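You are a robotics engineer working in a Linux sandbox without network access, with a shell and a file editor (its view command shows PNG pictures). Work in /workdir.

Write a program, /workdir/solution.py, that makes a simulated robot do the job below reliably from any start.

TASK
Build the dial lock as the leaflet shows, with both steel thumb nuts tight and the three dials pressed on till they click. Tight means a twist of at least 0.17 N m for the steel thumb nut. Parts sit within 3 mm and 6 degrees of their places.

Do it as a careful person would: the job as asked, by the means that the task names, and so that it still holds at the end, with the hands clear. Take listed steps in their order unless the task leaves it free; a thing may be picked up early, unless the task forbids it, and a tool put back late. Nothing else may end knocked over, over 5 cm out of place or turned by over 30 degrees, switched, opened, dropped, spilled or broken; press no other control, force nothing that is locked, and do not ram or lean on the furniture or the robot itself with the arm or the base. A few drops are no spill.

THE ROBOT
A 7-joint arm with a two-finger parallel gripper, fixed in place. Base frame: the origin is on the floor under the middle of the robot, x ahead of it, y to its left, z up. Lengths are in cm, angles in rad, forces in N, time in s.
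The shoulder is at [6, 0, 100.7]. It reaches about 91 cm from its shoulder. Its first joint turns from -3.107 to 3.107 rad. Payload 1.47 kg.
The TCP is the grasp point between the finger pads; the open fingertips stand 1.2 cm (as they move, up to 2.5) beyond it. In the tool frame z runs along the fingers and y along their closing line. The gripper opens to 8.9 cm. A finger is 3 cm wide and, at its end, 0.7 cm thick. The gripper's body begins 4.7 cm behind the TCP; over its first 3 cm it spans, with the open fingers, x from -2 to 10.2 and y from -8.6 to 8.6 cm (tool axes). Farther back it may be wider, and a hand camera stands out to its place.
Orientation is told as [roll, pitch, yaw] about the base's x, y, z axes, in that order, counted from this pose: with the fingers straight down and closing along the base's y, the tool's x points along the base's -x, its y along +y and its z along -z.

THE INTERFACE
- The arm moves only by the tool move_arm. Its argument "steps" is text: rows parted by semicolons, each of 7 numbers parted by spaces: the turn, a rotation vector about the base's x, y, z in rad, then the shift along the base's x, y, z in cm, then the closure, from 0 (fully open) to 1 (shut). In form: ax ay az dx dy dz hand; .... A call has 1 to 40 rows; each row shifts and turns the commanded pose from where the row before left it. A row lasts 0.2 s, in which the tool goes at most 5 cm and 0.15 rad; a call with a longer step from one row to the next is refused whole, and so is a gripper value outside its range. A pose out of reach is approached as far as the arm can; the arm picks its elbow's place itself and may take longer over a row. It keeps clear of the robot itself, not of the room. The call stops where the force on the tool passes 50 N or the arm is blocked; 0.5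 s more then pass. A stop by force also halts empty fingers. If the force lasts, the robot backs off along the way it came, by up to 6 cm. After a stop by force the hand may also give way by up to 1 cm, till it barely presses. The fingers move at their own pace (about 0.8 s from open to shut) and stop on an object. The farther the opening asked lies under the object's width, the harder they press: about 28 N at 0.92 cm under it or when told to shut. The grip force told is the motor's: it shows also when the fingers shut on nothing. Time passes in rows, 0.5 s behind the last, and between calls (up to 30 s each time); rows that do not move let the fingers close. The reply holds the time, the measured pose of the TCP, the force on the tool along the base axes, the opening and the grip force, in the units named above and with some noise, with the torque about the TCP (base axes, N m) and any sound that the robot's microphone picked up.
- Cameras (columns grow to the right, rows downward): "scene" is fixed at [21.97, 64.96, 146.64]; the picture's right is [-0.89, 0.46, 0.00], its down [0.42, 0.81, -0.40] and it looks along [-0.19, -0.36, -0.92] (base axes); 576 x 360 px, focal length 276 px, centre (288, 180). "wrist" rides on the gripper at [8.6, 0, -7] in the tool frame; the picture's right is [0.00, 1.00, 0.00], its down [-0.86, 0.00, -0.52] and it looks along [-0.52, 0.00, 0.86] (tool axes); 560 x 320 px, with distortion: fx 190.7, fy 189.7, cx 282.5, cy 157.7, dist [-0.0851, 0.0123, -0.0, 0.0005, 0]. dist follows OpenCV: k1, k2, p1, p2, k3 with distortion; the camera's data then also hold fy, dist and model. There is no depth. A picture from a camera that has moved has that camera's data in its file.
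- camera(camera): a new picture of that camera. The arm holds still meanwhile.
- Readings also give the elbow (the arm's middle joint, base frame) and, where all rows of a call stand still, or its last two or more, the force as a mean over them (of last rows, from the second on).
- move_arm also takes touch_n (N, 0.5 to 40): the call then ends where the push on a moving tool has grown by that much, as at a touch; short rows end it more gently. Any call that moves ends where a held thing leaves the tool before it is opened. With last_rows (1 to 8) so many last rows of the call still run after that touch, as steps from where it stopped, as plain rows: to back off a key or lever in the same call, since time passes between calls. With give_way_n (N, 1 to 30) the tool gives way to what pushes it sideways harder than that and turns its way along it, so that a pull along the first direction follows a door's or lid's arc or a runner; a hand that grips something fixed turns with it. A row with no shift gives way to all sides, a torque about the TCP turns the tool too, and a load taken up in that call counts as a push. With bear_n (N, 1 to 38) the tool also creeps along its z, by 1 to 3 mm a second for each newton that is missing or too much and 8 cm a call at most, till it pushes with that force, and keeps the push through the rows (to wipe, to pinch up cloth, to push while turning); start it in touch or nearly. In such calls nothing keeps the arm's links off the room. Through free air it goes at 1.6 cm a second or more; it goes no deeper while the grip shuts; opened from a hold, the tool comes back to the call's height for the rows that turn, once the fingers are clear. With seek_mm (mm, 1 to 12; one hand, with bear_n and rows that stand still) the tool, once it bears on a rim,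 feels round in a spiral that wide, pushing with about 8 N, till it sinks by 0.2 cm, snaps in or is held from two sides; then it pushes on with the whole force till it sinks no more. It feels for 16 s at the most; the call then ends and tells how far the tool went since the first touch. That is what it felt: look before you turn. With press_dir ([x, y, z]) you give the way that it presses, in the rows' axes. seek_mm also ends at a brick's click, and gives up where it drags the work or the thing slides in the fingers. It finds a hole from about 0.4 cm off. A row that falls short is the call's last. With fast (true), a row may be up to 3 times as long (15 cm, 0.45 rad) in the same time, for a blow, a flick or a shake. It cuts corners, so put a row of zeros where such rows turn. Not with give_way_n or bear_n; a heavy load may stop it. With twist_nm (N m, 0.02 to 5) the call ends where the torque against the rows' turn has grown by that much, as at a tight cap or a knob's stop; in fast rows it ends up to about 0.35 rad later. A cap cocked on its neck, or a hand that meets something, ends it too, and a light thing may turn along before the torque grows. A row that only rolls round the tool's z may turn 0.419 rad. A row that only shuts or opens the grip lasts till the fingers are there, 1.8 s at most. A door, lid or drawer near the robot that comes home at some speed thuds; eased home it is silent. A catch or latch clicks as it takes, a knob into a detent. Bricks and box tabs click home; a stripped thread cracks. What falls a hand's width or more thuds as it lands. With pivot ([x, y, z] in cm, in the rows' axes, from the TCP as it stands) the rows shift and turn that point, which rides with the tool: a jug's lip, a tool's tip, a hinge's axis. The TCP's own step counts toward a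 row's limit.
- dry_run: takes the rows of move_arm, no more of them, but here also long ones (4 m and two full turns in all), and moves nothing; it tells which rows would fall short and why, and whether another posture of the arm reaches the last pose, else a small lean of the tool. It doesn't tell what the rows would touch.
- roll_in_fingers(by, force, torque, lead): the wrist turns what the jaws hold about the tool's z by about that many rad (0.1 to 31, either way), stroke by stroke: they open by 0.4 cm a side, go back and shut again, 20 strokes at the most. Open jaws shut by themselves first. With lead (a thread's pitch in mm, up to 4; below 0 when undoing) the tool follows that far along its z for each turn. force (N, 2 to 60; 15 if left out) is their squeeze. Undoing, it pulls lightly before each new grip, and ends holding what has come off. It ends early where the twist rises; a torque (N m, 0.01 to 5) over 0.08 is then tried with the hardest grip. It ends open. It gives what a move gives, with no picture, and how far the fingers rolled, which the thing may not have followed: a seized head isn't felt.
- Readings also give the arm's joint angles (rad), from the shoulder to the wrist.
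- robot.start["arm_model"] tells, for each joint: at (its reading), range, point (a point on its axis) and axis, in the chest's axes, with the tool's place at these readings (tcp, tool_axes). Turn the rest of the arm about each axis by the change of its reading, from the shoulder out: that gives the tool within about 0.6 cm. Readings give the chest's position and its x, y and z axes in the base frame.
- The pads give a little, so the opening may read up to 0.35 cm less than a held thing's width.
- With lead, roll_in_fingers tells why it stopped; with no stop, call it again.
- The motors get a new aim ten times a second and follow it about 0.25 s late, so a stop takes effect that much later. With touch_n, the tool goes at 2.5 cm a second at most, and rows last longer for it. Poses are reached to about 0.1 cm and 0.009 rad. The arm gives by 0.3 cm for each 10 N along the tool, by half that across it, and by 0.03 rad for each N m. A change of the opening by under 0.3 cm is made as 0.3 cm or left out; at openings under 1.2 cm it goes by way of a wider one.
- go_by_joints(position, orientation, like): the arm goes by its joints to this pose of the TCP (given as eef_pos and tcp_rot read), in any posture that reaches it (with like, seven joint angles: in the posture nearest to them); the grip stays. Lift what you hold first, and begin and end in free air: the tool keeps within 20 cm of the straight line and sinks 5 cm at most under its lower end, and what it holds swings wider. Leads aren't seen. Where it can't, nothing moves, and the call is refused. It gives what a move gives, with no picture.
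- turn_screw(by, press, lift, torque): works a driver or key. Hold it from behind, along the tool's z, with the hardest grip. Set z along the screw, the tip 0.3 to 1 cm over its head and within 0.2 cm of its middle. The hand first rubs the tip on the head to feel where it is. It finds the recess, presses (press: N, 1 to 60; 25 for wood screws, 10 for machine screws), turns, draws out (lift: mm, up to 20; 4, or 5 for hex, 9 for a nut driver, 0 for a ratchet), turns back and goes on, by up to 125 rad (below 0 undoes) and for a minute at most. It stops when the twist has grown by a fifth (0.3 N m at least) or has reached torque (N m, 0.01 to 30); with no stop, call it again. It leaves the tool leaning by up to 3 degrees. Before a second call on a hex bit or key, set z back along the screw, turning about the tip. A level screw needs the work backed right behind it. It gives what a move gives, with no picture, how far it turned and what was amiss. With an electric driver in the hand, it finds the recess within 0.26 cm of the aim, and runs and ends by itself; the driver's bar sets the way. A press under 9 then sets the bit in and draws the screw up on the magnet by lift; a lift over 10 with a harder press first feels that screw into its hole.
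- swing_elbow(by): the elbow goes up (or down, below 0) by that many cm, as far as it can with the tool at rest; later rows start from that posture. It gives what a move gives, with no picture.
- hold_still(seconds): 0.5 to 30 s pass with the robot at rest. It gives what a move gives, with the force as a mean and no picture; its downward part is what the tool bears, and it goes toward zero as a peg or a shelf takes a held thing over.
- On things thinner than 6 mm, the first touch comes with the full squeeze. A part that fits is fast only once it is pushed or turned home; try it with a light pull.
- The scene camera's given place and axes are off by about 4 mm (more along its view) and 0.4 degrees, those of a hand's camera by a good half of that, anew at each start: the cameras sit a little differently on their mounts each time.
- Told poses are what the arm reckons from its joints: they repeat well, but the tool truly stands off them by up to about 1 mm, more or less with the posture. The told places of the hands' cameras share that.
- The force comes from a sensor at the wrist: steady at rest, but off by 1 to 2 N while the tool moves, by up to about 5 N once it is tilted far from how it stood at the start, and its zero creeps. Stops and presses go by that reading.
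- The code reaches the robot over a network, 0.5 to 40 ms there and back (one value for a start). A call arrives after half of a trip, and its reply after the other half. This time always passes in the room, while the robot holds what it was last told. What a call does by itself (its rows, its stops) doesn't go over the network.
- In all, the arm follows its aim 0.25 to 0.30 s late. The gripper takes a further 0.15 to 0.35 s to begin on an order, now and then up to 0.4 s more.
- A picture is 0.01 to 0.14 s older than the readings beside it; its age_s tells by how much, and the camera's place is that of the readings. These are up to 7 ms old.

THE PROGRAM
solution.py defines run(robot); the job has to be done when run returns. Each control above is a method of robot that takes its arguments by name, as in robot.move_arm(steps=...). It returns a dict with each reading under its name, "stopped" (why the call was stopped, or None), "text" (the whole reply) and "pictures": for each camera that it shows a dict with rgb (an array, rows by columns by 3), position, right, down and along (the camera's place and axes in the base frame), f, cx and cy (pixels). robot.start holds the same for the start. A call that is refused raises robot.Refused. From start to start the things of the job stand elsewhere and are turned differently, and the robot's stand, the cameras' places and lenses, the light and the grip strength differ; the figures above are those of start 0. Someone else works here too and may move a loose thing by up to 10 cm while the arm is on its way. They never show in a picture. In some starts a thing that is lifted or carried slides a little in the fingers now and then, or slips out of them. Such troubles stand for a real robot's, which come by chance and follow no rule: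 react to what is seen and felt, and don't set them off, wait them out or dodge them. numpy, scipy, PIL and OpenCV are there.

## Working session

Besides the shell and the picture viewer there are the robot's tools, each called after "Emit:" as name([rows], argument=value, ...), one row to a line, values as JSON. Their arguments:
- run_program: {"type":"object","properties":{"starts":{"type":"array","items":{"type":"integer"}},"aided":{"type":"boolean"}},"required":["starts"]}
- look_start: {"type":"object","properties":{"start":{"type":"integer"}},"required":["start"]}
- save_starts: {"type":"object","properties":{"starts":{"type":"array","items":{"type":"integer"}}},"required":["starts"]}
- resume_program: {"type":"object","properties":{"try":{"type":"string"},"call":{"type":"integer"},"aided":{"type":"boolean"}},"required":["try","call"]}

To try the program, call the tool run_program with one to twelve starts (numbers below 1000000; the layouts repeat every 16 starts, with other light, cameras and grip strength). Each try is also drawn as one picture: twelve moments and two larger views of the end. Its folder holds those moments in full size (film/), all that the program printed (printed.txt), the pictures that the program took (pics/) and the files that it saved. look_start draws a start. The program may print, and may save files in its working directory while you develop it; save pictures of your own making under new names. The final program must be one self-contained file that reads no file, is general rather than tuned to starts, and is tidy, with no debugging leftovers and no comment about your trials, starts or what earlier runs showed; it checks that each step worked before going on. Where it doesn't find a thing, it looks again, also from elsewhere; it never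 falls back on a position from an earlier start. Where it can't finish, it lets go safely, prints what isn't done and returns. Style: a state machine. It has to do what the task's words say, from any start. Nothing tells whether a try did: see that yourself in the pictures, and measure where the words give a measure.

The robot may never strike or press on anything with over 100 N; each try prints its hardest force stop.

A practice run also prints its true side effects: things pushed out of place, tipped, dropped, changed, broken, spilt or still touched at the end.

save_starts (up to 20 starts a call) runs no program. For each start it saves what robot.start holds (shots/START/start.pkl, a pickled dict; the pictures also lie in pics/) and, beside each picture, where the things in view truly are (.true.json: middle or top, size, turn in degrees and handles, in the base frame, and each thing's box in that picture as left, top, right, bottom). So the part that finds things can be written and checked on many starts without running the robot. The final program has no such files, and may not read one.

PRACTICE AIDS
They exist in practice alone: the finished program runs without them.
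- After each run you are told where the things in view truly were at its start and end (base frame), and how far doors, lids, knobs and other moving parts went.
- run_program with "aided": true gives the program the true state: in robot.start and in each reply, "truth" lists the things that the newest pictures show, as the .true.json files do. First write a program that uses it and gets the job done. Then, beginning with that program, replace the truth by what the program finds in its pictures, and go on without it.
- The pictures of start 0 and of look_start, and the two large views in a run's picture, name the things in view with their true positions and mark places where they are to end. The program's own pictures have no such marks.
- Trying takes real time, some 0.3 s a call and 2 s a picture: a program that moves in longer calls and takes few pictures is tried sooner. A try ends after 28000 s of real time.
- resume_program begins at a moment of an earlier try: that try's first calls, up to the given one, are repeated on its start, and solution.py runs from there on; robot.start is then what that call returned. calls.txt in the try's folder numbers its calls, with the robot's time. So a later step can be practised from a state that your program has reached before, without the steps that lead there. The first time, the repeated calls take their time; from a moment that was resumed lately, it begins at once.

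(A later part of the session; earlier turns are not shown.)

```bash
cd /workdir && cat src/a_head.py src/b_view.py src/c_search.py src/d_fit.py
```

```text
"""Builds the dial lock: three code wheels, locking bar, cover, two thumb nuts, three dials.

Lengths are in cm, angles in rad. The lock's frame has X to the right as seen from the
robot, Y away from it and Z up from the table top. A part's frame lies in its underside.
"""
from dataclasses import dataclass, replace
from itertools import product, takewhile

import cv2
import numpy as np
from scipy import ndimage, optimize
from scipy.spatial.transform import Rotation

UP = np.array([0.0, 0.0, 1.0])
FLAT = np.array([1.0, 1.0, 0.0])
TABLE = 74.0                      # nominal height of the table top; measured with the case


def wrap(angle):
    return (angle + np.pi) % (2 * np.pi) - np.pi


def ramp(value, low, high):
    return np.clip((value - low) / (high - low), 0.0, 1.0)


def along(angle):
    return np.stack([np.cos(angle), np.sin(angle), np.zeros_like(angle)], axis=-1)


def about_z(angle):
    return Rotation.from_euler("z", angle).as_matrix()


def apart(first, second):
    """The distance of two points as seen from above."""
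    return np.linalg.norm((first - second) * FLAT, axis=-1)


def grid(half, cell):
    """Points of a square in the plane z = 0, rows along y."""
    line = np.arange(-round(half / cell), round(half / cell) + 1) * cell
    x, y = np.meshgrid(line, line)
    return np.dstack([x, y, np.zeros_like(x)])


def corners(xs, ys, zs):
    return np.array([(x, y, z) for x in xs for y in ys for z in zs], float)


@dataclass
class Pose:
    """A place and a turn about the vertical."""
    at: np.ndarray
    yaw: float = 0.0

    def world(self, points):
        return self.at + np.asarray(points, float) @ about_z(self.yaw).T

    def local(self, points):
        return (np.asarray(points, float) - self.at) @ about_z(self.yaw)


# ---------------------------------------------------------------- the hand

SHOULDER = np.array([6.0, 0.0, 100.7])
CAMERA = np.array([8.6, 0.0, -7.0])     # in the tool frame
NADIR_TILT = 0.54                       # at this tilt the camera looks straight down
FULL_OPENING = 8.9


def fingertip(opening):
    """How far the fingertips stand beyond the TCP."""
    return np.sqrt(5.5 ** 2 - ((opening - 1.85) / 2) ** 2) - 3.0


def azimuth(point):
    return np.arctan2(point[1] - SHOULDER[1], point[0] - SHOULDER[0])


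@dataclass
class Stance:
    """A pose of the tool. The camera's side faces the heading; a tilt swings the tips that way."""
    at: np.ndarray
    heading: float
    tilt: float = 0.0

    @classmethod
    def with_point(cls, tool_point, place, heading, tilt=0.0):
        """The stance that brings a point of the tool to a place."""
        return cls(place - cls(place, heading, tilt).axes @ tool_point, heading, tilt)

    @property
    def axes(self):
        return Rotation.from_euler("yz", [-self.tilt, self.heading]).as_matrix() * (1, -1, -1)

    @property
    def swing(self):
        """How far the last joint is turned from its middle."""
        return wrap(self.heading - azimuth(self.at))

    def shifted(self, by):
        return replace(self, at=self.at + by)

    def reachable(self):
        flange = self.at - 24.7 * self.axes[:, 2]
        inward = (SHOULDER - flange) @ self.axes * FLAT
        wrist = flange + 7.6 * self.axes @ inward / np.linalg.norm(inward)
        return (abs(self.swing) < 2.65 and apart(flange, SHOULDER) > 18
                and 15 < np.linalg.norm(wrist - SHOULDER) < 64.2)


# ---------------------------------------------------------------- pictures

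WOOD_TINT = np.array([0.20, 0.33])      # log(R/G), log(G/B) of the table, roughly
GREY_TINT = np.array([-0.16, -0.30])    # of colourless things, counted from the table's


class View:
    """A wrist picture: its camera model, and its colours measured against the table's."""

    def __init__(self, picture, mount, tcp, tool_axes, opening):
        self.mount = mount              # shift and turn of the camera on its mount
        self.told_place = np.array(picture["position"], float)
        axes = np.array([picture["right"], picture["down"], picture["along"]], float)
        self.told_axes = Rotation.from_matrix(axes).as_matrix()
        self.focal = np.array([picture["f"], picture.get("fy", picture["f"])])
        self.centre = np.array([picture["cx"], picture["cy"]])
        self.dist = np.array(picture.get("dist", np.zeros(5)), float)
        self.maps = self._colour_maps(picture["rgb"].astype(np.float32) + 8)
        self.maps["seen"] = self._beside_hand(tcp, tool_axes, opening)

    @staticmethod
    def _colour_maps(rgb):
        logs = np.log(cv2.GaussianBlur(rgb, (0, 0), 0.6))
        tint = logs[..., :2] - logs[..., 1:]
        wood, is_wood = WOOD_TINT, np.ones(rgb.shape[:2], bool)
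        for width in (0.10, 0.07, 0.05):
            near = np.linalg.norm((tint - wood) / (1.0, 1.7), axis=2) < width
            if near.any():
                wood, is_wood = np.median(tint[near], axis=0), near
        red, yellow = np.moveaxis(tint - wood, 2, 0)
        light = logs[..., 1] - np.median(logs[..., 1][is_wood])
        grey = wood + GREY_TINT
        balanced = rgb * np.exp([-grey[0], 0.0, grey[1]]) / np.median(rgb[..., 1][is_wood])
        maps = {
            "wood": ramp(np.hypot(red / 0.15, yellow / 0.26), 1.0, 0.6) * ramp(light, -1.4, -1.1),
            "yellow": ramp(yellow, 0.15, 0.35) * ramp(red, 0.45, 0.3),
            "grey": ramp(yellow, -0.10, -0.22) * ramp(red, -0.42, -0.3) * ramp(red, 0.05, -0.05),
            "dark": ramp(light, -0.3, -0.65) * ramp(yellow, -0.05, -0.18),
            "red": ramp(red, 0.3, 0.55),
            "blue": ramp(red, -0.24, -0.36) * ramp(yellow, -0.38, -0.55),
            "light": balanced.mean(axis=2),
            "warmth": balanced @ (0.5, 0.5, -1.0),
            "redness": balanced @ (1.0, -1.0, 0.0),
            "blueness": balanced[..., 2],
            "brass": balanced @ (0.0, 1.0, -np.exp(-GREY_TINT[1])),
        }
        return {name: values.astype(np.float32) for name, values in maps.items()}

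    def _beside_hand(self, tcp, tool_axes, opening):
        seen = np.ones(self.maps["light"].shape, np.float32)
        half, tip = opening / 2, fingertip(opening)
        finger = np.r_[corners((-1.6, 1.6), (half - 0.1, half + 0.9), [tip + 0.1]),
                       corners((-1.6, 1.6), (half - 0.1, half + 1.9), [tip - 4.0])]
        link = np.r_[corners((-1.9, 1.9), (half, half + 2.6), [tip - 3.6]),
                     corners((-1.9, 1.9), (1.0, 8.6), [-6.0])]
        for piece in (finger, link, finger * (1, -1, 1), link * (1, -1, 1)):
            pixels = self.project(tcp + piece @ tool_axes.T)
            cv2.fillConvexPoly(seen, cv2.convexHull(np.round(pixels).astype(np.int32)), 0)
        seen[round(self.centre[1] + 0.72 * self.focal[1]):] = 0
        return seen

    def camera(self, mount=None):
        mount = self.mount if mount is None else mount
        return (self.told_place + mount[:3] @ self.told_axes,
                Rotation.from_rotvec(mount[3:]).as_matrix() @ self.told_axes)

    def project(self, points, mount=None):
        place, axes = self.camera(mount)
        ray = (points - place) @ axes.T
        x, y = np.moveaxis(np.clip(ray[..., :2] / np.maximum(ray[..., 2:], 1e-3), -3, 3), -1, 0)
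        k1, k2, p1, p2, k3 = self.dist
        r2 = x * x + y * y
        gain = 1 + r2 * (k1 + r2 * (k2 + r2 * k3))
        bent = np.stack([x * gain + 2 * p1 * x * y + p2 * (r2 + 2 * x * x),
                         y * gain + p1 * (r2 + 2 * y * y) + 2 * p2 * x * y], axis=-1)
        return bent * self.focal + self.centre

    def sample(self, name, points):
        """A map's values where these points of the room show; 0 where they are hidden."""
        pixels = self.project(points).astype(np.float32).reshape(len(points), -1, 2)
        values, seen = (cv2.remap(self.maps[key], pixels, None, cv2.INTER_LINEAR)
                        for key in (name, "seen"))
        return (values * (seen > 0.99)).reshape(points.shape[:-1])


# ---------------------------------------------------------------- finding things by colour

def box(length, width):
    return lambda x, y: (abs(x) <= length / 2) & (abs(y) <= width / 2)


def frame(length, width, band):
    return lambda x, y: box(length, width)(x, y) & ~box(length - 2 * band, width - 2 * band)(x, y)


def ends(inner, outer, width):
    return lambda x, y: (abs(x) >= inner) & box(2 * outer, width)(x, y)


def ring(inner, outer):
    return lambda x, y: (np.hypot(x, y) >= inner) & (np.hypot(x, y) <= outer)


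@dataclass(eq=False)
class Pattern:
    """A look from above: terms of (colour, region, share that rules out, share that is sure)."""
    height: float
    half: float
    turns: int
    terms: list


def disc_pattern(colour, radius, height):
    return Pattern(height, 3.5, 1, [(colour, ring(0, radius), 0.3, 1.0), (colour, ring(2.3, 3.1), 0.4, 0.1),
                                    ("wood", ring(2.0, 2.8), 0.2, 0.7)])


CASE = Pattern(2.2, 16, 60, [("yellow", frame(26.8, 8.8, 1.2), 0.3, 1.0), ("grey", box(22, 4), 0.4, 0.9),
                             ("yellow", frame(31, 13, 1.2), 0.5, 0.1)])
DARK_PLATE = Pattern(1.8, 15, 60, [("dark", box(23.0, 5.0), 0.5, 1.0), ("dark", ends(9, 11.3, 5.0), 0.4, 0.9),
                                   ("dark", frame(28, 9.6, 1.2), 0.6, 0.1)])
BRASS_ROD = Pattern(0.7, 10, 90, [("yellow", box(14.4, 0.8), 0.4, 1.0), ("yellow", ends(5.5, 7.3, 0.8), 0.3, 0.8),
                                  ("yellow", ends(8.2, 9.6, 0.8), 0.75, 0.1),
                                  ("wood", frame(17, 3.8, 0.7), 0.15, 0.6)])
RED_DISC = disc_pattern("red", 1.5, 0.8)
BLUE_DISC = disc_pattern("blue", 1.5, 0.8)
GREY_DISC = disc_pattern("grey", 1.2, 1.4)


def search(view, pattern, centre, half, cell=0.25):
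    """All (score, pose) at which the pattern shows round a point of the table, best first."""
    points = grid(half + pattern.half, cell) + centre
    maps = {name: view.sample(name, points + pattern.height * UP)
            for name in {term[0] for term in pattern.terms}}
    patch = grid(pattern.half, cell)
    best, best_yaw = np.zeros((2,) + points.shape[:2])
    for yaw in np.arange(pattern.turns) * np.pi / pattern.turns:
        x, y, _ = np.moveaxis(patch @ about_z(yaw), 2, 0)
        score = 1.0
        for name, region, low, high in pattern.terms:
            mask = region(x, y).astype(np.float32)
            share = cv2.filter2D(maps[name], -1, mask / mask.sum(), borderType=cv2.BORDER_CONSTANT)
            score = score * ramp(share, low, high)
        best_yaw[score > best] = yaw
        best = np.maximum(best, score)
    best = ndimage.gaussian_filter(best, 0.7)
    peaks = (best > 0.25) & (best == ndimage.maximum_filter(best, round(2.5 / cell)))
    peaks &= np.linalg.norm(points - centre, axis=2) <= half
    found = [(best[i, j], Pose(points[i, j], best_yaw[i, j])) for i, j in np.argwhere(peaks)]
    return sorted(found, key=lambda hit: -hit[0])


# ---------------------------------------------------------------- measuring things by their edges

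@dataclass
class Edge:
    """Points of a thing's edge, with normals, and the step that a colour makes along them."""
    points: np.ndarray
    normals: np.ndarray
    colour: str
    step: float
    depth: float = 0.0          # where the side faces the camera, the outline lies so much lower


def circle(radius, height, colour, step, depth=0.0):
    normals = along(np.linspace(0, 2 * np.pi, int(16 + 20 * radius), endpoint=False))
    return Edge(radius * normals + height * UP, normals, colour, step, depth)


def sides(length, width, height, colour, step, depth=0.0):
    """The two long and the two short sides of a rectangle, as two edges."""
    long = corners(np.linspace(-1, 1, 40) * (length / 2 - 0.4), (-width / 2, width / 2), [height])
    short = corners((-length / 2, length / 2), np.linspace(-1, 1, 14) * (width / 2 - 0.25), [height])
    return [Edge(long, np.sign(long) * (0, 1, 0), colour, step, depth),
            Edge(short, np.sign(short) * (1, 0, 0), colour, step, depth)]


def trace(view, pose, edge, span):
    """How far along its normals an edge shows from where it is expected: (offset, found, seen)."""
    cell = 0.025
    offsets = np.arange(-round(span / cell) - 4, round(span / cell) + 5) * cell
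    facing = ((pose.local(view.camera()[0]) - edge.points) * edge.normals).sum(axis=1) > 0
    outline = edge.points - edge.depth * facing[:, None] * UP
    line = outline[:, None] + offsets[:, None] * edge.normals[:, None]
    sideways = 0.06 * np.cross(UP, edge.normals)[:, None]
    points = pose.world(np.stack([line - sideways, line, line + sideways], axis=1))
    seen = view.sample("seen", points).min(axis=(1, 2)) > 0.5
    profile = view.sample(edge.colour, points).mean(axis=1)
    rise = ndimage.gaussian_filter1d(profile, 2.0, axis=1, order=1, mode="nearest") * 10 / edge.step
    peak = rise[:, 4:-4].argmax(axis=1) + 4
    before, top, after = (rise[np.arange(len(peak)), peak + k] for k in (-1, 0, 1))
    found = seen & (top > 1) & (top >= before) & (top >= after)
    between = 0.5 * (after - before) / np.maximum(2 * top - before - after, 1e-6)
    return offsets[peak] + cell * np.clip(between, -0.5, 0.5), found, seen


def fit(view, pose, edges, spans=(0.5, 0.25, 0.15), turning=False):
    """The pose near a guess that suits the edges, and the share of the worst edge that agrees."""
    for span in spans:
        traces = [trace(view, pose, edge, span) for edge in edges]
        offsets, found, seen = (np.concatenate(column) for column in zip(*traces))
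        points = np.concatenate([edge.points for edge in edges])
        normals = np.concatenate([edge.normals for edge in edges])
        which = np.concatenate([np.full(len(edge.points), k) for k, edge in enumerate(edges)])
        # unknowns: shift, turn, and how much wider each edge shows than it is
        rows = np.c_[normals[:, :2], np.cross(points, normals)[:, 2] * turning, np.eye(len(edges))[which]]
        prior = np.diag([1e-2, 1e-2, 1e-2] + [4.0] * len(edges))
        weights = found * 1.0
        for scale in (1.0, 0.5, 0.25, 0.25):
            change = np.linalg.solve(rows.T * weights @ rows + prior, rows.T * weights @ offsets)
            misses = offsets - rows @ change
            weights = found / (1 + (misses / (scale * span)) ** 2) ** 2
        pose = Pose(pose.world((*change[:2], 0.0)), pose.yaw + change[2])
    agrees = found & (abs(misses) < 0.07) & (abs(change[3:][which]) < 0.12)
    shares = [agrees[which == k].sum() / max(seen[which == k].sum(), 0.4 * (which == k).sum())
              for k in range(len(edges))]
    note('fit', grow=change[3:], shares=shares)
    return pose, min(shares)


TRAY = sides(24.0, 5.8, 3.45, "warmth", 0.1)


def calibrate(views, lock):
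    """The lock's pose and the camera's place on its mount, from views of the tray's rim."""
    mount = views[0].mount
    for span in (0.7, 0.3, 0.2):
        marks = []
        for view in views:
            for edge in TRAY:
                offsets, found, _ = trace(view, lock, edge, span)
                points, normals = edge.points[found], edge.normals[found]
                shown = lock.world(points + offsets[found, None] * normals)
                way = view.project(shown + 0.1 * np.cross(UP, normals) @ about_z(lock.yaw).T) - view.project(shown)
                across = way[:, ::-1] * (1, -1) / np.linalg.norm(way, axis=1, keepdims=True)
                marks.append((view, points, normals, view.project(shown), across))

        def misses(x):
            pose = Pose(x[:3], x[3])
            return np.concatenate([
                ((view.project(pose.world(points + x[10] * normals), x[4:10]) - pixels) * across).sum(axis=1)
                for view, points, normals, pixels, across in marks])

        def costs(x):
            miss = misses(x) / (2.5 * span)
            return np.r_[2.5 * span * np.sign(miss) * np.sqrt(np.log1p(miss ** 2)),
                         (x[2] - TABLE) / 0.6, x[4:7] / 0.15, x[7:10] / 0.003, x[10] / 0.02]

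        result = optimize.least_squares(costs, np.r_[lock.at, lock.yaw, mount, 0.0], x_scale="jac")
        lock = Pose(result.x[:3], result.x[3])
        mount[:] = result.x[4:10]
    expected = sum((view.sample("seen", lock.world(edge.points)) > 0.5).sum() for view in views for edge in TRAY)
    return lock, (abs(misses(result.x)) < 0.8).sum() / max(expected, 1)
```

```bash
cd /workdir && cat src/e_parts.py src/f_arm.py
```

```text
# ---------------------------------------------------------------- the kit, as the leaflet shows it

@dataclass(eq=False)
class Kind:
    """A sort of part: how it looks and how it is held."""
    name: str
    pattern: Pattern
    edges: list
    size: tuple                 # length, width, height
    grip: float                 # width between the pads
    tips: float                 # height of the fingertips over its underside
    headings: tuple = ()        # the tool's headings in the part's frame; any if empty
    rests: tuple = (0.0,)       # heights over the table at which it may lie

    @property
    def round(self):
        return not self.headings


def wheel(name, pattern, rim_colour, rim_step, bore_colour):
    edges = [circle(1.7, 0.8, rim_colour, rim_step), circle(0.31, 2.6, bore_colour, 0.2)]
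    return Kind(name + " code wheel", pattern, edges, (3.4, 3.4, 2.6), 1.55, 1.05)


RED = wheel("red", RED_DISC, "redness", -0.2, "redness")
WHITE = wheel("white", GREY_DISC, "blueness", -0.15, "light")
BLUE = wheel("blue", BLUE_DISC, "warmth", 0.2, "blueness")
BAR = Kind("locking bar", BRASS_ROD, sides(15.0, 1.0, 0.9, "brass", -0.1, 0.9), (15.0, 1.8, 3.2), 0.87, 1.45,
           headings=(0.0, np.pi, np.pi / 2))
COVER = Kind("cover", DARK_PLATE, sides(24.0, 5.8, 0.6, "warmth", 0.05, 0.6), (24.0, 5.8, 0.6), 5.8, -0.9,
             headings=(0.0, np.pi), rests=(1.4, 0.0))
NUT = Kind("steel thumb nut", GREY_DISC,
           [circle(1.22, 1.4, "warmth", 0.05), circle(0.31, 1.4, "blueness", 0.1)], (2.45, 2.45, 1.4), 2.4, 0.25)
DIAL = Kind("dial", GREY_DISC, [circle(1.53, 1.65, "warmth", 0.05)], (3.2, 3.2, 1.7), 3.15, 0.25)
WHEELS = (RED, WHITE, BLUE)
KINDS = WHEELS + (NUT, DIAL, BAR, COVER)
OUTLINES = {                    # as the parts stand out against the lock
    **{kind: kind.edges[:1] for kind in WHEELS}, BAR: BAR.edges, COVER: sides(24.0, 5.8, 0.6, "light", 0.1),
    NUT: [circle(1.22, 1.4, "light", -0.1)], DIAL: [circle(1.53, 1.65, "light", -0.1)]}


@dataclass(eq=False)
class Step:
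    """A part's place in the lock's frame. The heights are those of its underside."""
    kind: Kind
    x: float
    y: float
    entry: float                # above this it touches nothing
    release: float              # it is lowered to here
    home: float                 # and ends here

    def __str__(self):
        return f"the {self.kind.name} at X = {self.x:+.1f} cm"


AXLES = (-5.5, 0.0, 5.5)
STEPS = ([Step(kind, x, 0.7, 5.9, 2.7, 2.2) for kind, x in zip(WHEELS, AXLES)]
         + [Step(BAR, 0.0, -2.03, 4.0, 2.35, 2.2), Step(COVER, 0.0, 0.0, 5.9, 4.5, 3.5)]
         + [Step(NUT, x, 0.0, 5.4, 4.8, 4.1) for x in (-10.4, 10.4)]
         + [Step(DIAL, x, 0.7, 5.9, 5.1, 4.85) for x in AXLES])


def notch_yaw(view, pose, kind):
    """The turn of a code wheel; its notch lies along its own y."""
    rim = kind.edges[0]
    angles = np.radians(np.arange(0, 360, 2))
    outside = view.sample(rim.colour, pose.at + 1.53 * along(angles) + rim.points[0] * UP) / rim.step
    return angles[ndimage.gaussian_filter1d(outside, 3, mode="wrap").argmax()] - np.pi / 2


def right_way_round(view, pose, colour, marks):
    """The pose, or its half turn, that has the marks of that colour at these points."""
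    spots = np.array(marks)[:, None] + grid(0.1, 0.05).reshape(-1, 3)
    turns = [pose, Pose(pose.at, pose.yaw + np.pi)]
    shown = [view.sample(colour, turn.world(spots)).mean() for turn in turns]
    note('way', shown=shown)
    return turns[int(np.argmax(shown))] if abs(shown[0] - shown[1]) > 0.25 else None


def measure(view, kind, guess, table):
    """The pose of a part that stands upright near the guess, or None if it is not that part."""
    spans = (0.6, 0.3, 0.15) if kind.round else (0.9, 0.45, 0.2, 0.15)
    pose, share = max((fit(view, Pose(guess.at * FLAT + (table + rest) * UP, guess.yaw), kind.edges, spans,
                           turning=not kind.round) for rest in kind.rests), key=lambda result: result[1])
    note('measure', kind=kind.name, pose=pose, share=share)
    if share < 0.55:
        return None
    if kind in WHEELS:
        return Pose(pose.at, notch_yaw(view, pose, kind))
    if kind is BAR:
        return right_way_round(view, pose, "yellow", [(x, 0.72, 0.85) for x in (-5.5, 5.5)])
    if kind is COVER:
        return right_way_round(view, pose, "red", [(x, 2.65, 0.6) for x in AXLES])
    if kind is DIAL:
        face = view.sample("light", pose.world(grid(0.7, 0.1) + 1.7 * UP))
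        return pose if face.min() > 0.65 * np.median(face) else None
    return pose


class Chart:
    """What the pictures show of the table round the lock: where it is bare, and where it is built up."""
    HALF, CELL = 56.0, 0.5

    def __init__(self, lock):
        self.lock = lock
        self.points = lock.world(grid(self.HALF, self.CELL))
        self.bare = np.zeros(self.points.shape[:2], bool)
        self.wood = self.bare.copy()        # bare in any picture
        self.table = self.bare.copy()
        self.height = np.zeros(self.bare.shape)

    def add(self, view):
        wood = ndimage.binary_opening(view.sample("wood", self.points) > 0.5, np.ones((2, 2)))
        self.bare = np.where(view.sample("seen", self.points) > 0.5, wood, self.bare)
        self.wood |= wood
        labels, _ = ndimage.label(self.wood)
        top = labels == np.bincount(labels[labels > 0], minlength=1).argmax()
        hull = np.zeros(top.shape, np.uint8)
        cv2.fillConvexPoly(hull, cv2.convexHull(np.argwhere(top.T).astype(np.int32)), 1)
        self.table = ndimage.binary_erosion(hull, iterations=2)
        # A wide thing on the table behind the lock is taken for a leaflet, which leans back from its foot.
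        behind = self.lock.local(self.points)[..., 1] > 6.0
        wide = ndimage.maximum_filter(ndimage.minimum_filter(~top, 24), 24) & behind
        depth = np.cumsum(wide & self.table, axis=0) * self.CELL
        self.height = ndimage.maximum_filter(np.minimum(2.2 * depth, 27.0) * wide, 5)

    def cells(self, points):
        index = np.round((self.lock.local(points)[..., :2] + self.HALF) / self.CELL).astype(int)
        index = np.clip(index, 0, len(self.points) - 1)
        return index[..., 1], index[..., 0]

    def clears(self, stance, opening):
        """Whether the hand keeps off the leaflets in this stance."""
        hand = np.r_[corners((-1.5, 1.5), (-opening / 2 - 1, opening / 2 + 1), [2.5]),
                     corners((-2.0, 2.0), (-8.6, 0.0, 8.6), [-4.7]),
                     corners((6.0, 10.2), (-4.5, 0.0, 4.5), (-4.7, -9.0)),
                     corners([-4.5], (-5.0, 5.0), (-8.0, -16.0))]
        points = stance.at + hand @ stance.axes.T
        height = self.height[self.cells(points)]
        return bool(np.all((height == 0) | (points[:, 2] - self.lock.at[2] > height)))

    def room(self):
        """For each cell, the distance to the nearest thing or edge of the table."""
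        return ndimage.distance_transform_edt(self.bare) * self.CELL


# ---------------------------------------------------------------- moving

LEVEL_AXES = np.diag([-1.0, 1.0, -1.0])     # the tool's axes at roll, pitch and yaw 0


def between(start, end, step, start_heading=None):
    """Stances along the straight way to the end, turning so that the last joint stays in range."""
    first = azimuth(start.at) + start.swing if start_heading is None else start_heading
    turn = azimuth(end.at) + end.swing - first
    count = max(np.linalg.norm(end.at - start.at) / step, np.hypot(turn, end.tilt - start.tilt) / 0.11, 0.5)
    shares = np.linspace(0, 1, int(np.ceil(count - 1e-6)) + 1)[1:]
    return [Stance(start.at + share * (end.at - start.at), first + share * turn,
                   start.tilt + share * (end.tilt - start.tilt)) for share in shares]


class Arm:
    """The robot, with the pose that it was last told and the readings of its last reply."""

    def __init__(self, robot):
        self.robot = robot
        self.mount = np.zeros(6)
        self.heard = ""
        self.take(robot.start)
        self.closure = 1.0 if self.squeezing else np.clip(1 - self.opening / FULL_OPENING, 0, 1)

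    def take(self, reply, anew=True):
        """Reads a reply. With anew, the robot goes on from where it stands, not from what it was told."""
        self.reply = reply
        self.at = np.array(reply["eef_pos"], float)
        self.axes = Rotation.from_euler("xyz", reply["tcp_rot"]).as_matrix() @ LEVEL_AXES
        self.opening = float(np.clip(reply["width"], 0, FULL_OPENING))
        self.force = np.array(reply["force"], float)
        self.squeezing = reply["grip_force"] > 5
        self.heard += " ".join(line for line in reply["text"].splitlines() if line.startswith("heard"))
        if anew:
            self.aim, self.aim_axes = self.at, self.axes

    @property
    def stance(self):
        x = self.aim_axes[:, 0]
        return Stance(self.aim, np.arctan2(x[1], x[0]), np.arcsin(x[2]))

    def _row(self, at, axes):
        turn = Rotation.from_matrix(axes @ self.aim_axes.T).as_rotvec()
        row = " ".join(f"{value:.6f}" for value in (*turn, *(at - self.aim), self.closure))
        self.aim, self.aim_axes = at, axes
        return row

    def go(self, *stances, step=4.0, **guard):
        """Moves through the stances. Gives why it was stopped, or None."""
        start = self.stance
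        rough = azimuth(start.at) - self.reply["joint angles"][6]
        path = between(start, stances[0], step, rough + wrap(start.heading - rough))
        for first, second in zip(stances, stances[1:]):
            path += between(first, second, step)
        path += [] if guard else path[-1:]
        while path:
            # Turning the tool makes the elbow wander, so long turns are made in parts.
            count = sum(1 for _ in takewhile(lambda stance: abs(wrap(stance.heading - path[0].heading)) < 0.8,
                                             path[:40]))
            rows = ";".join(self._row(stance.at, stance.axes) for stance in path[:count])
            path = path[count:]
            reply = self.robot.move_arm(steps=rows, **guard)
            self.take(reply, anew=bool(reply["stopped"]))
            if reply["stopped"]:
                return reply["stopped"]
            if not guard and abs(reply["joint angles"][2]) > 0.3:
                self.take(self.robot.swing_elbow(by=15.0), anew=False)
        if not guard:
            # A lasting difference between aim and reading is taken up bit by bit.
            lag = Rotation.from_matrix(self.axes @ self.aim_axes.T).as_rotvec()
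            self.aim = self.aim + 0.3 * (self.at - self.aim)
            self.aim_axes = Rotation.from_rotvec(0.3 * lag).as_matrix() @ self.aim_axes
        return None

    def settle(self, stance):
        """Comes to the stance again and again until the readings agree with it."""
        for attempt in range(5):
            turn = Rotation.from_matrix(self.axes @ stance.axes.T).magnitude()
            if apart(self.at, stance.at) < 0.04 and turn < 0.004:
                break
            aside = Stance(stance.at + 0.4 * UP, stance.heading + 0.04 * (-1) ** attempt, stance.tilt)
            if self.go(aside, stance):
                break

    def touch_down(self, depth, force=4.0, step=0.15):
        """Sinks by that much at most. Tells whether it was stopped."""
        return bool(self.go(self.stance.shifted(-depth * UP), step=step, touch_n=force))

    def seek(self, millimetres):
        """Feels round for a hole. Tells whether it found one."""
        rows = ";".join([self._row(self.aim, self.aim_axes)] * 3)
        self.take(self.robot.move_arm(steps=rows, bear_n=8.0, seek_mm=millimetres))
        return "it sank" in (self.reply["stopped"] or "")

    def press_till_click(self, limit=44.0):
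        """Pushes down ever harder, without leaning or pushing sideways. Tells whether it clicked."""
        start, idle = self.stance, self.force
        self.touch_down(1.6, step=0.1)
        for _ in range(24):
            push = self.force - idle
            if "snap" in self.heard or push[2] > limit:
                break
            lean = Rotation.from_matrix(start.axes @ self.axes.T).as_rotvec()
            at = self.aim + 0.03 * push * FLAT - 0.2 * UP
            axes = Rotation.from_rotvec(0.5 * lean).as_matrix() @ self.aim_axes
            reply = self.robot.move_arm(steps=";".join(self._row(at, axes) for _ in range(4)))
            self.take(reply, anew=bool(reply["stopped"]))
            note('push', force=self.force - idle, at=self.at - start.at, lean=lean)
            if reply["stopped"]:
                break
        self.go(start, step=0.8)
        return "snap" in self.heard

    def roll(self, turns):
        """Turns a nut by so many turns at most, or till it is tight. Gives how many the fingers made."""
        self.take(self.robot.roll_in_fingers(by=2 * np.pi * turns, force=15, torque=0.25, lead=np.sign(turns)))
        self.aim_opening(self.opening)
        return abs(self.reply.get("fingers rolled", 0.0)) / (2 * np.pi)

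    def aim_opening(self, opening):
        """Sets the opening that the fingers take during the next move."""
        self.closure = float(np.clip(1 - opening / FULL_OPENING, 0, 1))

    def open_to(self, opening):
        self.aim_opening(opening)
        reply = self.robot.move_arm(steps=self._row(self.aim, self.aim_axes))
        self.take(reply, anew=bool(reply["stopped"]))

    def look(self):
        picture = self.robot.camera(camera="wrist")["pictures"]["wrist"]
        note('look', arm=self)
        return View(picture, self.mount, self.at, self.axes, self.opening)
```

```bash
cd /workdir && cat src/g_job.py
```

```text
# ---------------------------------------------------------------- the job

CARRY = 7.8         # things and fingertips travel this high over the table, clear of the built lock
LOOK_TILT = 0.3
THREAD_TURNS = 6.0  # from the start of a stud's thread to the cover


class Trouble(Exception):
    """The job can't go on."""


@dataclass
class Sighting:
    pattern: Pattern
    pose: Pose
    score: float
    kind: Kind = None           # known once it has been seen from close by


@dataclass
class Hold:
    """A part in the fingers."""
    kind: Kind
    offset: np.ndarray          # its frame's origin in the tool frame
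    turn: float                 # the tool's heading in its frame
    tilt: float
    origin: Pose                # where it was taken from
    width: float = 0.0

    @classmethod
    def planned(cls, kind, part, turn, shift, tilt, tips):
        """A tilted finger stands on one corner, which is put close to the part's middle."""
        corner = np.array([-0.45 if tilt else shift - 1.5, 0.0, tips]) @ Stance(UP, 0.0, tilt).axes
        return cls(kind, (-1.5, 0.0, fingertip(kind.grip)) - corner, turn, tilt, part)

    def stance_for(self, pose):
        return Stance.with_point(self.offset, pose.at, pose.yaw + self.turn, self.tilt)


class Job:
    """A state machine: each state is a method that returns the next state, or None at the end."""

    def __init__(self, robot):
        self.robot = robot
        self.arm = Arm(robot)
        self.steps = list(STEPS)        # those still to do
        self.lock = self.chart = self.part = self.view = self.hold = None
        self.sightings = []
        self.blocked = []               # stances in which the fingers met something on their way down
        self.doubts = []
        self.surveys = self.attempts = 0

    def run(self):
        state = self.unfold
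        while state:
            note('state', name=state.__name__, job=self)
            try:
                state = state()
            except (Trouble, self.robot.Refused) as trouble:
                print("Stopped:", trouble)
                state = None if state == self.withdraw else self.withdraw
        for line in self.doubts + [f"Not done: {step}" for step in self.steps] or ["The dial lock is built."]:
            print(line)

    # ---- helpers

    @property
    def step(self):
        return self.steps[0]

    @property
    def table(self):
        return self.lock.at[2] if self.lock else TABLE

    def seat(self, height, step=None):
        step = step or self.step
        return Pose(self.lock.world((step.x, step.y, height)), self.lock.yaw)

    def fits(self, stance, opening=FULL_OPENING):
        return stance.reachable() and (self.chart is None or self.chart.clears(stance, opening))

    def travel(self, goal, clearance=CARRY):
        """Rises, crosses over and sinks to the goal, in front of the leaflets. Gives why it was stopped."""
        start = self.arm.stance
        under = -(start.axes @ self.hold.offset)[2] if self.hold else 0.0
        level = self.table + clearance + max(under, 2.6)
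        up, over = (end.shifted(max(level - end.at[2], 0.0) * UP) for end in (start, goal))
        way = [up, over]
        for limit in (4.0, -2.0, -8.0) if self.chart else ():
            path = [stance for first, second in zip(way, way[1:]) for stance in between(first, second, 3.0)]
            if all(self.chart.clears(stance, self.arm.opening) for stance in path[:-1]):
                break
            back = along(self.lock.yaw - np.pi / 2)
            way = [up, *(end.shifted(max(self.lock.local(end.at)[1] - limit, 0.0) * back) for end in (up, over)),
                   over]
        return self.arm.go(*way, goal, step=2.0 if self.hold else 4.0)

    def look_from(self, eye, headings, tilts=(LOOK_TILT, 0.5, 0.65, 0.0)):
        """A picture with the camera at that place, in the first stance that fits; None if none does."""
        for heading in headings:
            for tilt in tilts:
                stance = Stance.with_point(CAMERA, eye, heading, tilt)
                if self.fits(stance):
                    self.arm.aim_opening(FULL_OPENING)
                    if self.travel(stance):
                        raise Trouble("the arm was stopped on its way")
                    return self.arm.look()
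        return None

    def look_down_on(self, pose, kind):
        """A picture from straight over a part, with a long part lying across it."""
        outward = azimuth(pose.at)
        if kind.round:
            headings = outward + np.array([0.0, 0.8, -0.8, 1.6, -1.6, 2.3, -2.3])
        else:
            across = pose.yaw + np.pi / 2 + np.array([0.0, np.pi])
            across = across[np.argsort(abs(wrap(across - outward)))]
            headings = np.r_[across, across + 0.6, across - 0.6, outward]
        height = 19.0 if kind.round else 22.0
        return self.look_from(pose.at * FLAT + (self.table + height) * UP, headings)

    def survey_from(self, angle, radius, swing=0.0):
        eye = SHOULDER * FLAT + radius * along(angle) + (self.table + 39.0) * UP
        return self.look_from(eye, [angle + swing], [NADIR_TILT])

    def note_sightings(self, view):
        """Adds what this picture shows of the table and of the parts still wanted."""
        self.chart.add(view)
        wanted = {step.kind.pattern for step in self.steps}
        for pattern in wanted:
            for score, pose in search(view, pattern, self.lock.at, 46.0, cell=0.3):
                x, y, _ = abs(self.lock.local(pose.at))
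                if (x < 14.0 and y < 5.0) or self.chart.height[self.chart.cells(pose.at)] > 6.0:
                    continue
                same = [old for old in self.sightings if old.pattern is pattern and apart(old.pose.at, pose.at) < 2.2]
                if not same:
                    self.sightings.append(Sighting(pattern, pose, score))
                elif score > same[0].score and not same[0].kind:
                    same[0].pose, same[0].score = pose, score

    def holding(self):
        return abs(self.arm.opening - self.hold.width) < 0.3

    # ---- states: getting to know the table

    def unfold(self):
        """Takes a posture with the elbow up and the last joint in its middle."""
        self.arm.aim_opening(FULL_OPENING)
        start = self.arm.stance
        self.arm.go(start.shifted(max(TABLE + 34.0 - start.at[2], 0.0) * UP))
        stance = Stance(SHOULDER * FLAT + 40.0 * along(0.5) + (TABLE + 31.0) * UP, 0.5, NADIR_TILT)
        angles = Rotation.from_matrix(stance.axes @ LEVEL_AXES).as_euler("xyz")
        self.arm.take(self.robot.go_by_joints(position=stance.at.tolist(), orientation=angles.tolist(),
                                              like=[0.5, -0.5, 0.0, 2.4, 0.0, 0.7, 0.0]))
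        return self.find_case

    def find_case(self):
        best = (0.0, None)
        for angle, radius in [(0.6, 40), (0.0, 38), (1.1, 40), (-0.6, 40), (0.6, 48), (0.0, 48), (1.7, 40), (-1.2, 40)]:
            view = self.survey_from(angle, radius)
            ahead = SHOULDER * FLAT + 52.0 * along(angle) + TABLE * UP
            best = max([best] + search(view, CASE, ahead, 34.0, cell=0.3), key=lambda hit: hit[0])
            note('case', score=best[0], pose=best[1])
            if best[0] > 0.5:
                break
        pose = best[1]
        if pose is None:
            raise Trouble("the lock's case was not found")
        facing = np.cos(pose.yaw + np.pi / 2 - azimuth(pose.at)) > 0
        self.lock = Pose(pose.at, wrap(pose.yaw if facing else pose.yaw + np.pi))
        self.chart = Chart(self.lock)
        for turn in (-0.55, 0.55, 0.0):
            self.note_sightings(self.survey_from(azimuth(pose.at) + turn, 36.0))
        note('chart', job=self)
        return self.measure_case

    def measure_case(self):
        """Views of the tray from opposite sides tell both its place and the camera's on its mount."""
        views = []
        for x, swing, tilt, height in [(-5.0, 1.57, LOOK_TILT, 19.0), (-8.0, 1.57, 0.0, 17.0),
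                                       (0.0, 0.0, LOOK_TILT, 19.0), (0.0, 0.0, 0.0, 17.0),
                                       (8.0, -1.57, 0.0, 17.0), (5.0, -1.57, LOOK_TILT, 19.0)]:
            view = self.look_from(self.lock.world((x, 0.0, height)), [self.lock.yaw + np.pi / 2 + swing], [tilt])
            views += [view] if view else []
        self.lock, share = calibrate(views, self.lock)
        note('lock', pose=self.lock, share=share, mount=self.arm.mount, views=len(views))
        if share < 0.6:
            raise Trouble("the lock's case could not be measured")
        return self.begin_step

    def begin_step(self):
        if not self.steps:
            return self.withdraw
        self.surveys = self.attempts = 0
        return self.find_part

    def survey(self):
        """Looks over the table again, each time from another place."""
        places = [(0.0, 36, 0.0), (-0.55, 36, 0.0), (0.55, 36, 0.0), (-0.3, 50, 0.0), (0.3, 50, 0.0),
                  (0.3, 40, -1.5), (-0.3, 40, 1.5), (-0.9, 42, 0.0), (0.9, 42, 0.0)]
        if self.surveys >= 2 * len(places):
            raise Trouble(f"no {self.step.kind.name} was found")
        turn, radius, swing = places[self.surveys % len(places)]
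        self.surveys += 1
        view = self.survey_from(azimuth(self.lock.at) + turn, radius, swing)
        if view:
            self.note_sightings(view)
        return self.find_part

    def find_part(self):
        """Examines the likeliest sighting from close by."""
        kind = self.step.kind
        options = [seen for seen in self.sightings if seen.pattern is kind.pattern and seen.kind in (None, kind)
                   and self.chart.table[self.chart.cells(seen.pose.at)]]
        if not options:
            return self.survey
        sighting = max(options, key=lambda seen: (seen.kind is kind, seen.score))
        self.sightings = [seen for seen in self.sightings if seen is not sighting]
        guess = sighting.pose
        for _ in range(3):
            view = self.look_down_on(guess, kind)
            hits = search(view, kind.pattern, guess.at * FLAT + self.table * UP, 4.0, cell=0.15) if view else []
            if not hits:
                return self.find_part
            before, guess = guess, min(hits, key=lambda hit: apart(hit[1].at, guess.at) - 2 * hit[0])[1]
            if apart(before.at, guess.at) < (1.5 if kind.round else 0.9) and abs(np.sin(before.yaw - guess.yaw)) < 0.3:
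                break
        for other in KINDS:
            pose = measure(view, other, guess, self.table) if other.pattern is kind.pattern else None
            if pose and other is kind:
                self.part, self.view = pose, view
                self.chart.add(view)
                return self.pick
            if pose:
                self.sightings.append(Sighting(kind.pattern, pose, 1.0, other))
                break
        return self.find_part

    # ---- states: handling a part

    def crowding(self, heading, shift, gap):
        """The share of the room under the fingers that the picture doesn't show as bare table."""
        kind = self.step.kind
        across = kind.grip / 2 + np.linspace(0, gap + 1.4, 12)
        spots = corners(shift + np.linspace(-1.9, 1.9, 20), np.r_[across, -across], [0.0])
        spots = Pose(self.part.at * FLAT + self.table * UP, heading).world(spots)
        x, y, _ = self.part.local(spots).T
        length, width = 1.12 * np.array(kind.size[:2]) + 0.5
        own = ring(0, width / 2)(x, y) if kind.round else box(length, width)(x, y)
        return np.mean((self.view.sample("wood", spots) < 0.4) & self.chart.table[self.chart.cells(spots)] & ~own)

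    def plan_hold(self):
        """The best way to take the part: (hold, gap of the fingers, whether it can go straight to its place)."""
        kind, part = self.step.kind, self.part
        tips = max(kind.tips, self.table + 0.2 - part.at[2])
        turns, grips = kind.headings, [(shift, 0.0) for shift in (0.0, 0.45, -0.45, 0.9, -0.9)]
        if kind is not COVER:
            turns += tuple(np.radians(np.arange(2.5, 360, 5)))
            grips += [(0.0, tilt) for tilt in (0.2, 0.35, 0.5, 0.65, 0.8)]
        plans = []
        for turn, (shift, tilt) in product(turns, grips):
            hold = Hold.planned(kind, part, turn, shift, tilt, tips)
            stance = hold.stance_for(part)
            if not (self.fits(stance, kind.grip + 1.2) and stance.shifted(3.0 * UP).reachable()):
                continue
            placing = self.placing_hold(hold).stance_for(self.seat(self.step.home))
            direct = tilt == 0 and (kind.round or turn in kind.headings) and self.fits(placing, kind.grip + 2)
            cost = 0.1 * abs(stance.swing) + 0.5 * abs(shift) + (0.15 * abs(placing.swing) if direct else 1.5 + tilt)
            cost += 10 * sum(apart(old.at, stance.at) < 0.3 and abs(np.sin(old.heading - stance.heading)) < 0.3
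                             for old in self.blocked)
            plans += [(cost + 60 * self.crowding(stance.heading, shift, gap) - gap, hold, gap, direct)
                      for gap in (0.6, 0.35)]
        if not plans:
            raise Trouble(f"the {kind.name} is out of reach")
        note('plan', best=min(plans, key=lambda plan: plan[0]))
        return min(plans, key=lambda plan: plan[0])[1:]

    @staticmethod
    def placing_hold(hold):
        """Nuts and dials may sit at any turn, so they are put on with the fingers closing along the lock."""
        return replace(hold, turn=np.pi / 2) if hold.kind in (NUT, DIAL) else hold

    def look_again(self, pose):
        self.hold = None
        self.sightings.append(Sighting(self.step.kind.pattern, pose, 1.0, self.step.kind))
        return self.find_part

    def pick(self):
        self.attempts += 1
        kind, arm = self.step.kind, self.arm
        if self.attempts > 10:
            raise Trouble(f"the {kind.name} could not be put in place")
        hold, gap, direct = self.plan_hold()
        stance = hold.stance_for(self.part)
        above = stance.shifted((kind.size[2] - kind.tips + 2.2) * UP)
        arm.aim_opening(kind.grip + 2 * gap)
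        self.travel(above)
        arm.settle(above)
        pose, share = fit(arm.look(), self.part, kind.edges[:1], (0.4, 0.2), turning=not kind.round)
        note('hover', moved=self.part.local(pose.at), share=share, turn=pose.yaw - self.part.yaw)
        if share < 0.3 or apart(pose.at, self.part.at) > 0.25:
            return self.look_again(self.part)
        if arm.go(stance, step=0.4, touch_n=5.0):
            if arm.at[2] > stance.at[2] + 0.3:
                self.blocked.append(stance)
                arm.go(above)
                return self.look_again(self.part)
            arm.go(arm.stance.shifted(0.25 * UP))
        arm.open_to(0.0)
        if abs(arm.opening - kind.grip) > 0.3:
            arm.open_to(kind.grip + 2 * gap)
            return self.look_again(self.part)
        # The pads centre the part between them; in the other directions it stays where it was seen.
        hold.offset = (self.part.at - arm.at) @ arm.axes * (1, 0, 1)
        hold.width = arm.opening
        self.hold = hold
        note('held', hold=hold, view=arm.look())
        return self.bring if direct else self.bring_nearer

    def bring_nearer(self):
        """Sets a part that was awkward to take on a bare spot within easy reach."""
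        kind, chart = self.hold.kind, self.chart
        room = chart.room()
        spots = chart.points.reshape(-1, 3)
        reach = apart(spots, SHOULDER)
        spots = spots[(room.ravel() > 3.0) & (reach > 34) & (reach < 62)]
        best = None
        for spot in spots[::3]:
            pose = Pose(spot * FLAT + self.table * UP, azimuth(spot) - self.hold.turn)
            span = pose.world(np.linspace(-0.5, 0.5, 7)[:, None] * (kind.size[0] - kind.size[1], 0, 0))
            cost = apart(spot, self.arm.at) - 12 * min(room[chart.cells(span)].min(), 6.0)
            if (best is None or cost < best[0]) and self.fits(self.hold.stance_for(pose)) \
                    and self.fits(Stance(pose.at + 3 * UP, azimuth(spot))):
                best = (cost, pose)
        if best is None:
            raise Trouble("there is no bare spot on the table")
        self.hold.origin = best[1]
        return self.set_down

    def set_down(self):
        """Puts the part on the table; over bare table it is hardly lifted for that."""
        hold, arm = self.hold, self.arm
        stance = hold.stance_for(hold.origin)
        way = np.linspace(arm.at + arm.axes @ hold.offset, hold.origin.at, 30)
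        room = self.chart.room()[self.chart.cells(way)][apart(way, way[0]) > 6.5]
        low = hold.kind.round and self.underside() < 1.0 and np.all(room > 3.2)
        self.travel(stance.shifted((1.0 if low else 1.8) * UP), 0.8 if low else CARRY)
        if not self.holding():
            return self.dropped
        arm.touch_down(self.underside() - (hold.origin.at[2] - self.table) + 0.4, force=3.0, step=0.1)
        arm.open_to(hold.width + 1.2)
        return self.look_again(hold.origin)

    def dropped(self):
        """Looks for a part that has left the fingers."""
        note('dropped', job=self)
        where = Pose(self.arm.at, self.hold.origin.yaw)
        self.hold = None
        view = self.survey_from(azimuth(where.at), min(apart(where.at, SHOULDER), 56.0))
        if view:
            self.note_sightings(view)
        return self.find_part

    def bring(self):
        self.hold = self.placing_hold(self.hold)
        stance = self.hold.stance_for(self.seat(self.step.entry + 1.6))
        self.travel(stance)
        if not self.holding():
            return self.dropped
        self.arm.settle(stance)
        note('over', hold=self.hold, view=self.arm.look())
        return self.insert

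    def underside(self):
        """The height of the held part's underside over the table, if it has not slid in the fingers."""
        return (self.arm.at + self.arm.axes @ self.hold.offset)[2] - self.table

    def insert(self):
        """Lowers the part; if it bears too soon, feels for its seat."""
        step, arm = self.step, self.arm
        arm.heard = ""
        for reach in (3, 6):
            arm.touch_down(self.underside() - step.release + 0.15)
            note('down', left=self.underside() - step.release)
            found = self.holding() and self.underside() > step.release + 0.2 and arm.seek(reach)
            note('sought', left=self.underside() - step.release, found=found)
            if not self.holding():
                return self.dropped
            if found or self.underside() <= step.release + 0.2:
                return self.let_go
            above = self.hold.stance_for(self.seat(step.entry + 1.6))
            arm.go(arm.stance.shifted((above.at[2] - arm.at[2]) * UP), above, step=1.0)
            arm.settle(above)
        return self.set_down

    def let_go(self):
        kind = self.step.kind
        self.arm.open_to(kind.grip + 0.8)
        self.hold = None
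        return {NUT: self.tighten, DIAL: self.press}.get(kind, self.check)

    def tighten(self):
        """Spins the nut down its stud till the twist is reached; one that binds early is backed off."""
        arm, turns = self.arm, 0.0
        arm.go(replace(arm.stance, at=self.seat(self.step.release + 0.35 + fingertip(NUT.grip)).at))
        for _ in range(7):
            turns += arm.roll(3.0)
            note('tight', turned=turns * 2 * np.pi, text=arm.reply['stopped'])
            if "twist" in (arm.reply["stopped"] or ""):
                if turns > THREAD_TURNS - 1.5:
                    return self.check
                turns -= arm.roll(-1.0)
            elif turns > THREAD_TURNS + 4:
                break
        self.doubts.append(f"Not done: {self.step} did not come tight on its seat")
        return self.check

    def press(self):
        """Pushes the dial home with the shut fingertips."""
        arm = self.arm
        above = self.seat(self.step.home + DIAL.size[2] + fingertip(0.0) + 0.9)
        for heading in (0.0, 0.8, -0.8):
            if "snap" in arm.heard:
                return self.check
            arm.go(Stance(above.at, above.yaw + np.pi / 2 + heading))
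            arm.open_to(0.0)
            arm.press_till_click()
        if "snap" not in arm.heard:
            self.doubts.append(f"Not done: {self.step} was not heard to click")
        return self.check

    def check(self):
        """Looks whether the part sits in its place: first aslant, which also tells its height."""
        step, arm = self.step, self.arm
        seat = self.seat(step.home)
        arm.go(arm.stance.shifted((self.table + 13.5 - arm.at[2]) * UP))
        for aside, tilt in ((8.6, 0.0), (4.0, 0.2), (0.0, LOOK_TILT)):
            view = self.look_from(seat.world((0.0, aside, 20.5 - step.home)), [seat.yaw + np.pi / 2], [tilt])
            if view:
                pose, share = fit(view, seat, OUTLINES[step.kind], turning=not step.kind.round)
                note('placed', share=share, off=seat.local(pose.at))
                if share > 0.35 and apart(pose.at, seat.at) < 0.2 + 0.015 * aside:
                    self.steps.pop(0)
                    return self.begin_step
        return self.survey

    def withdraw(self):
        """Puts back what is still held and takes the hand clear of the table."""
        if self.hold:
            self.set_down()
        self.arm.go(self.arm.stance.shifted(max(self.table + 14.0 - self.arm.at[2], 0.0) * UP))
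        if self.lock:
            self.survey_from(azimuth(self.lock.at), 36.0)
        return None


def run(robot):
    Job(robot).run()
```

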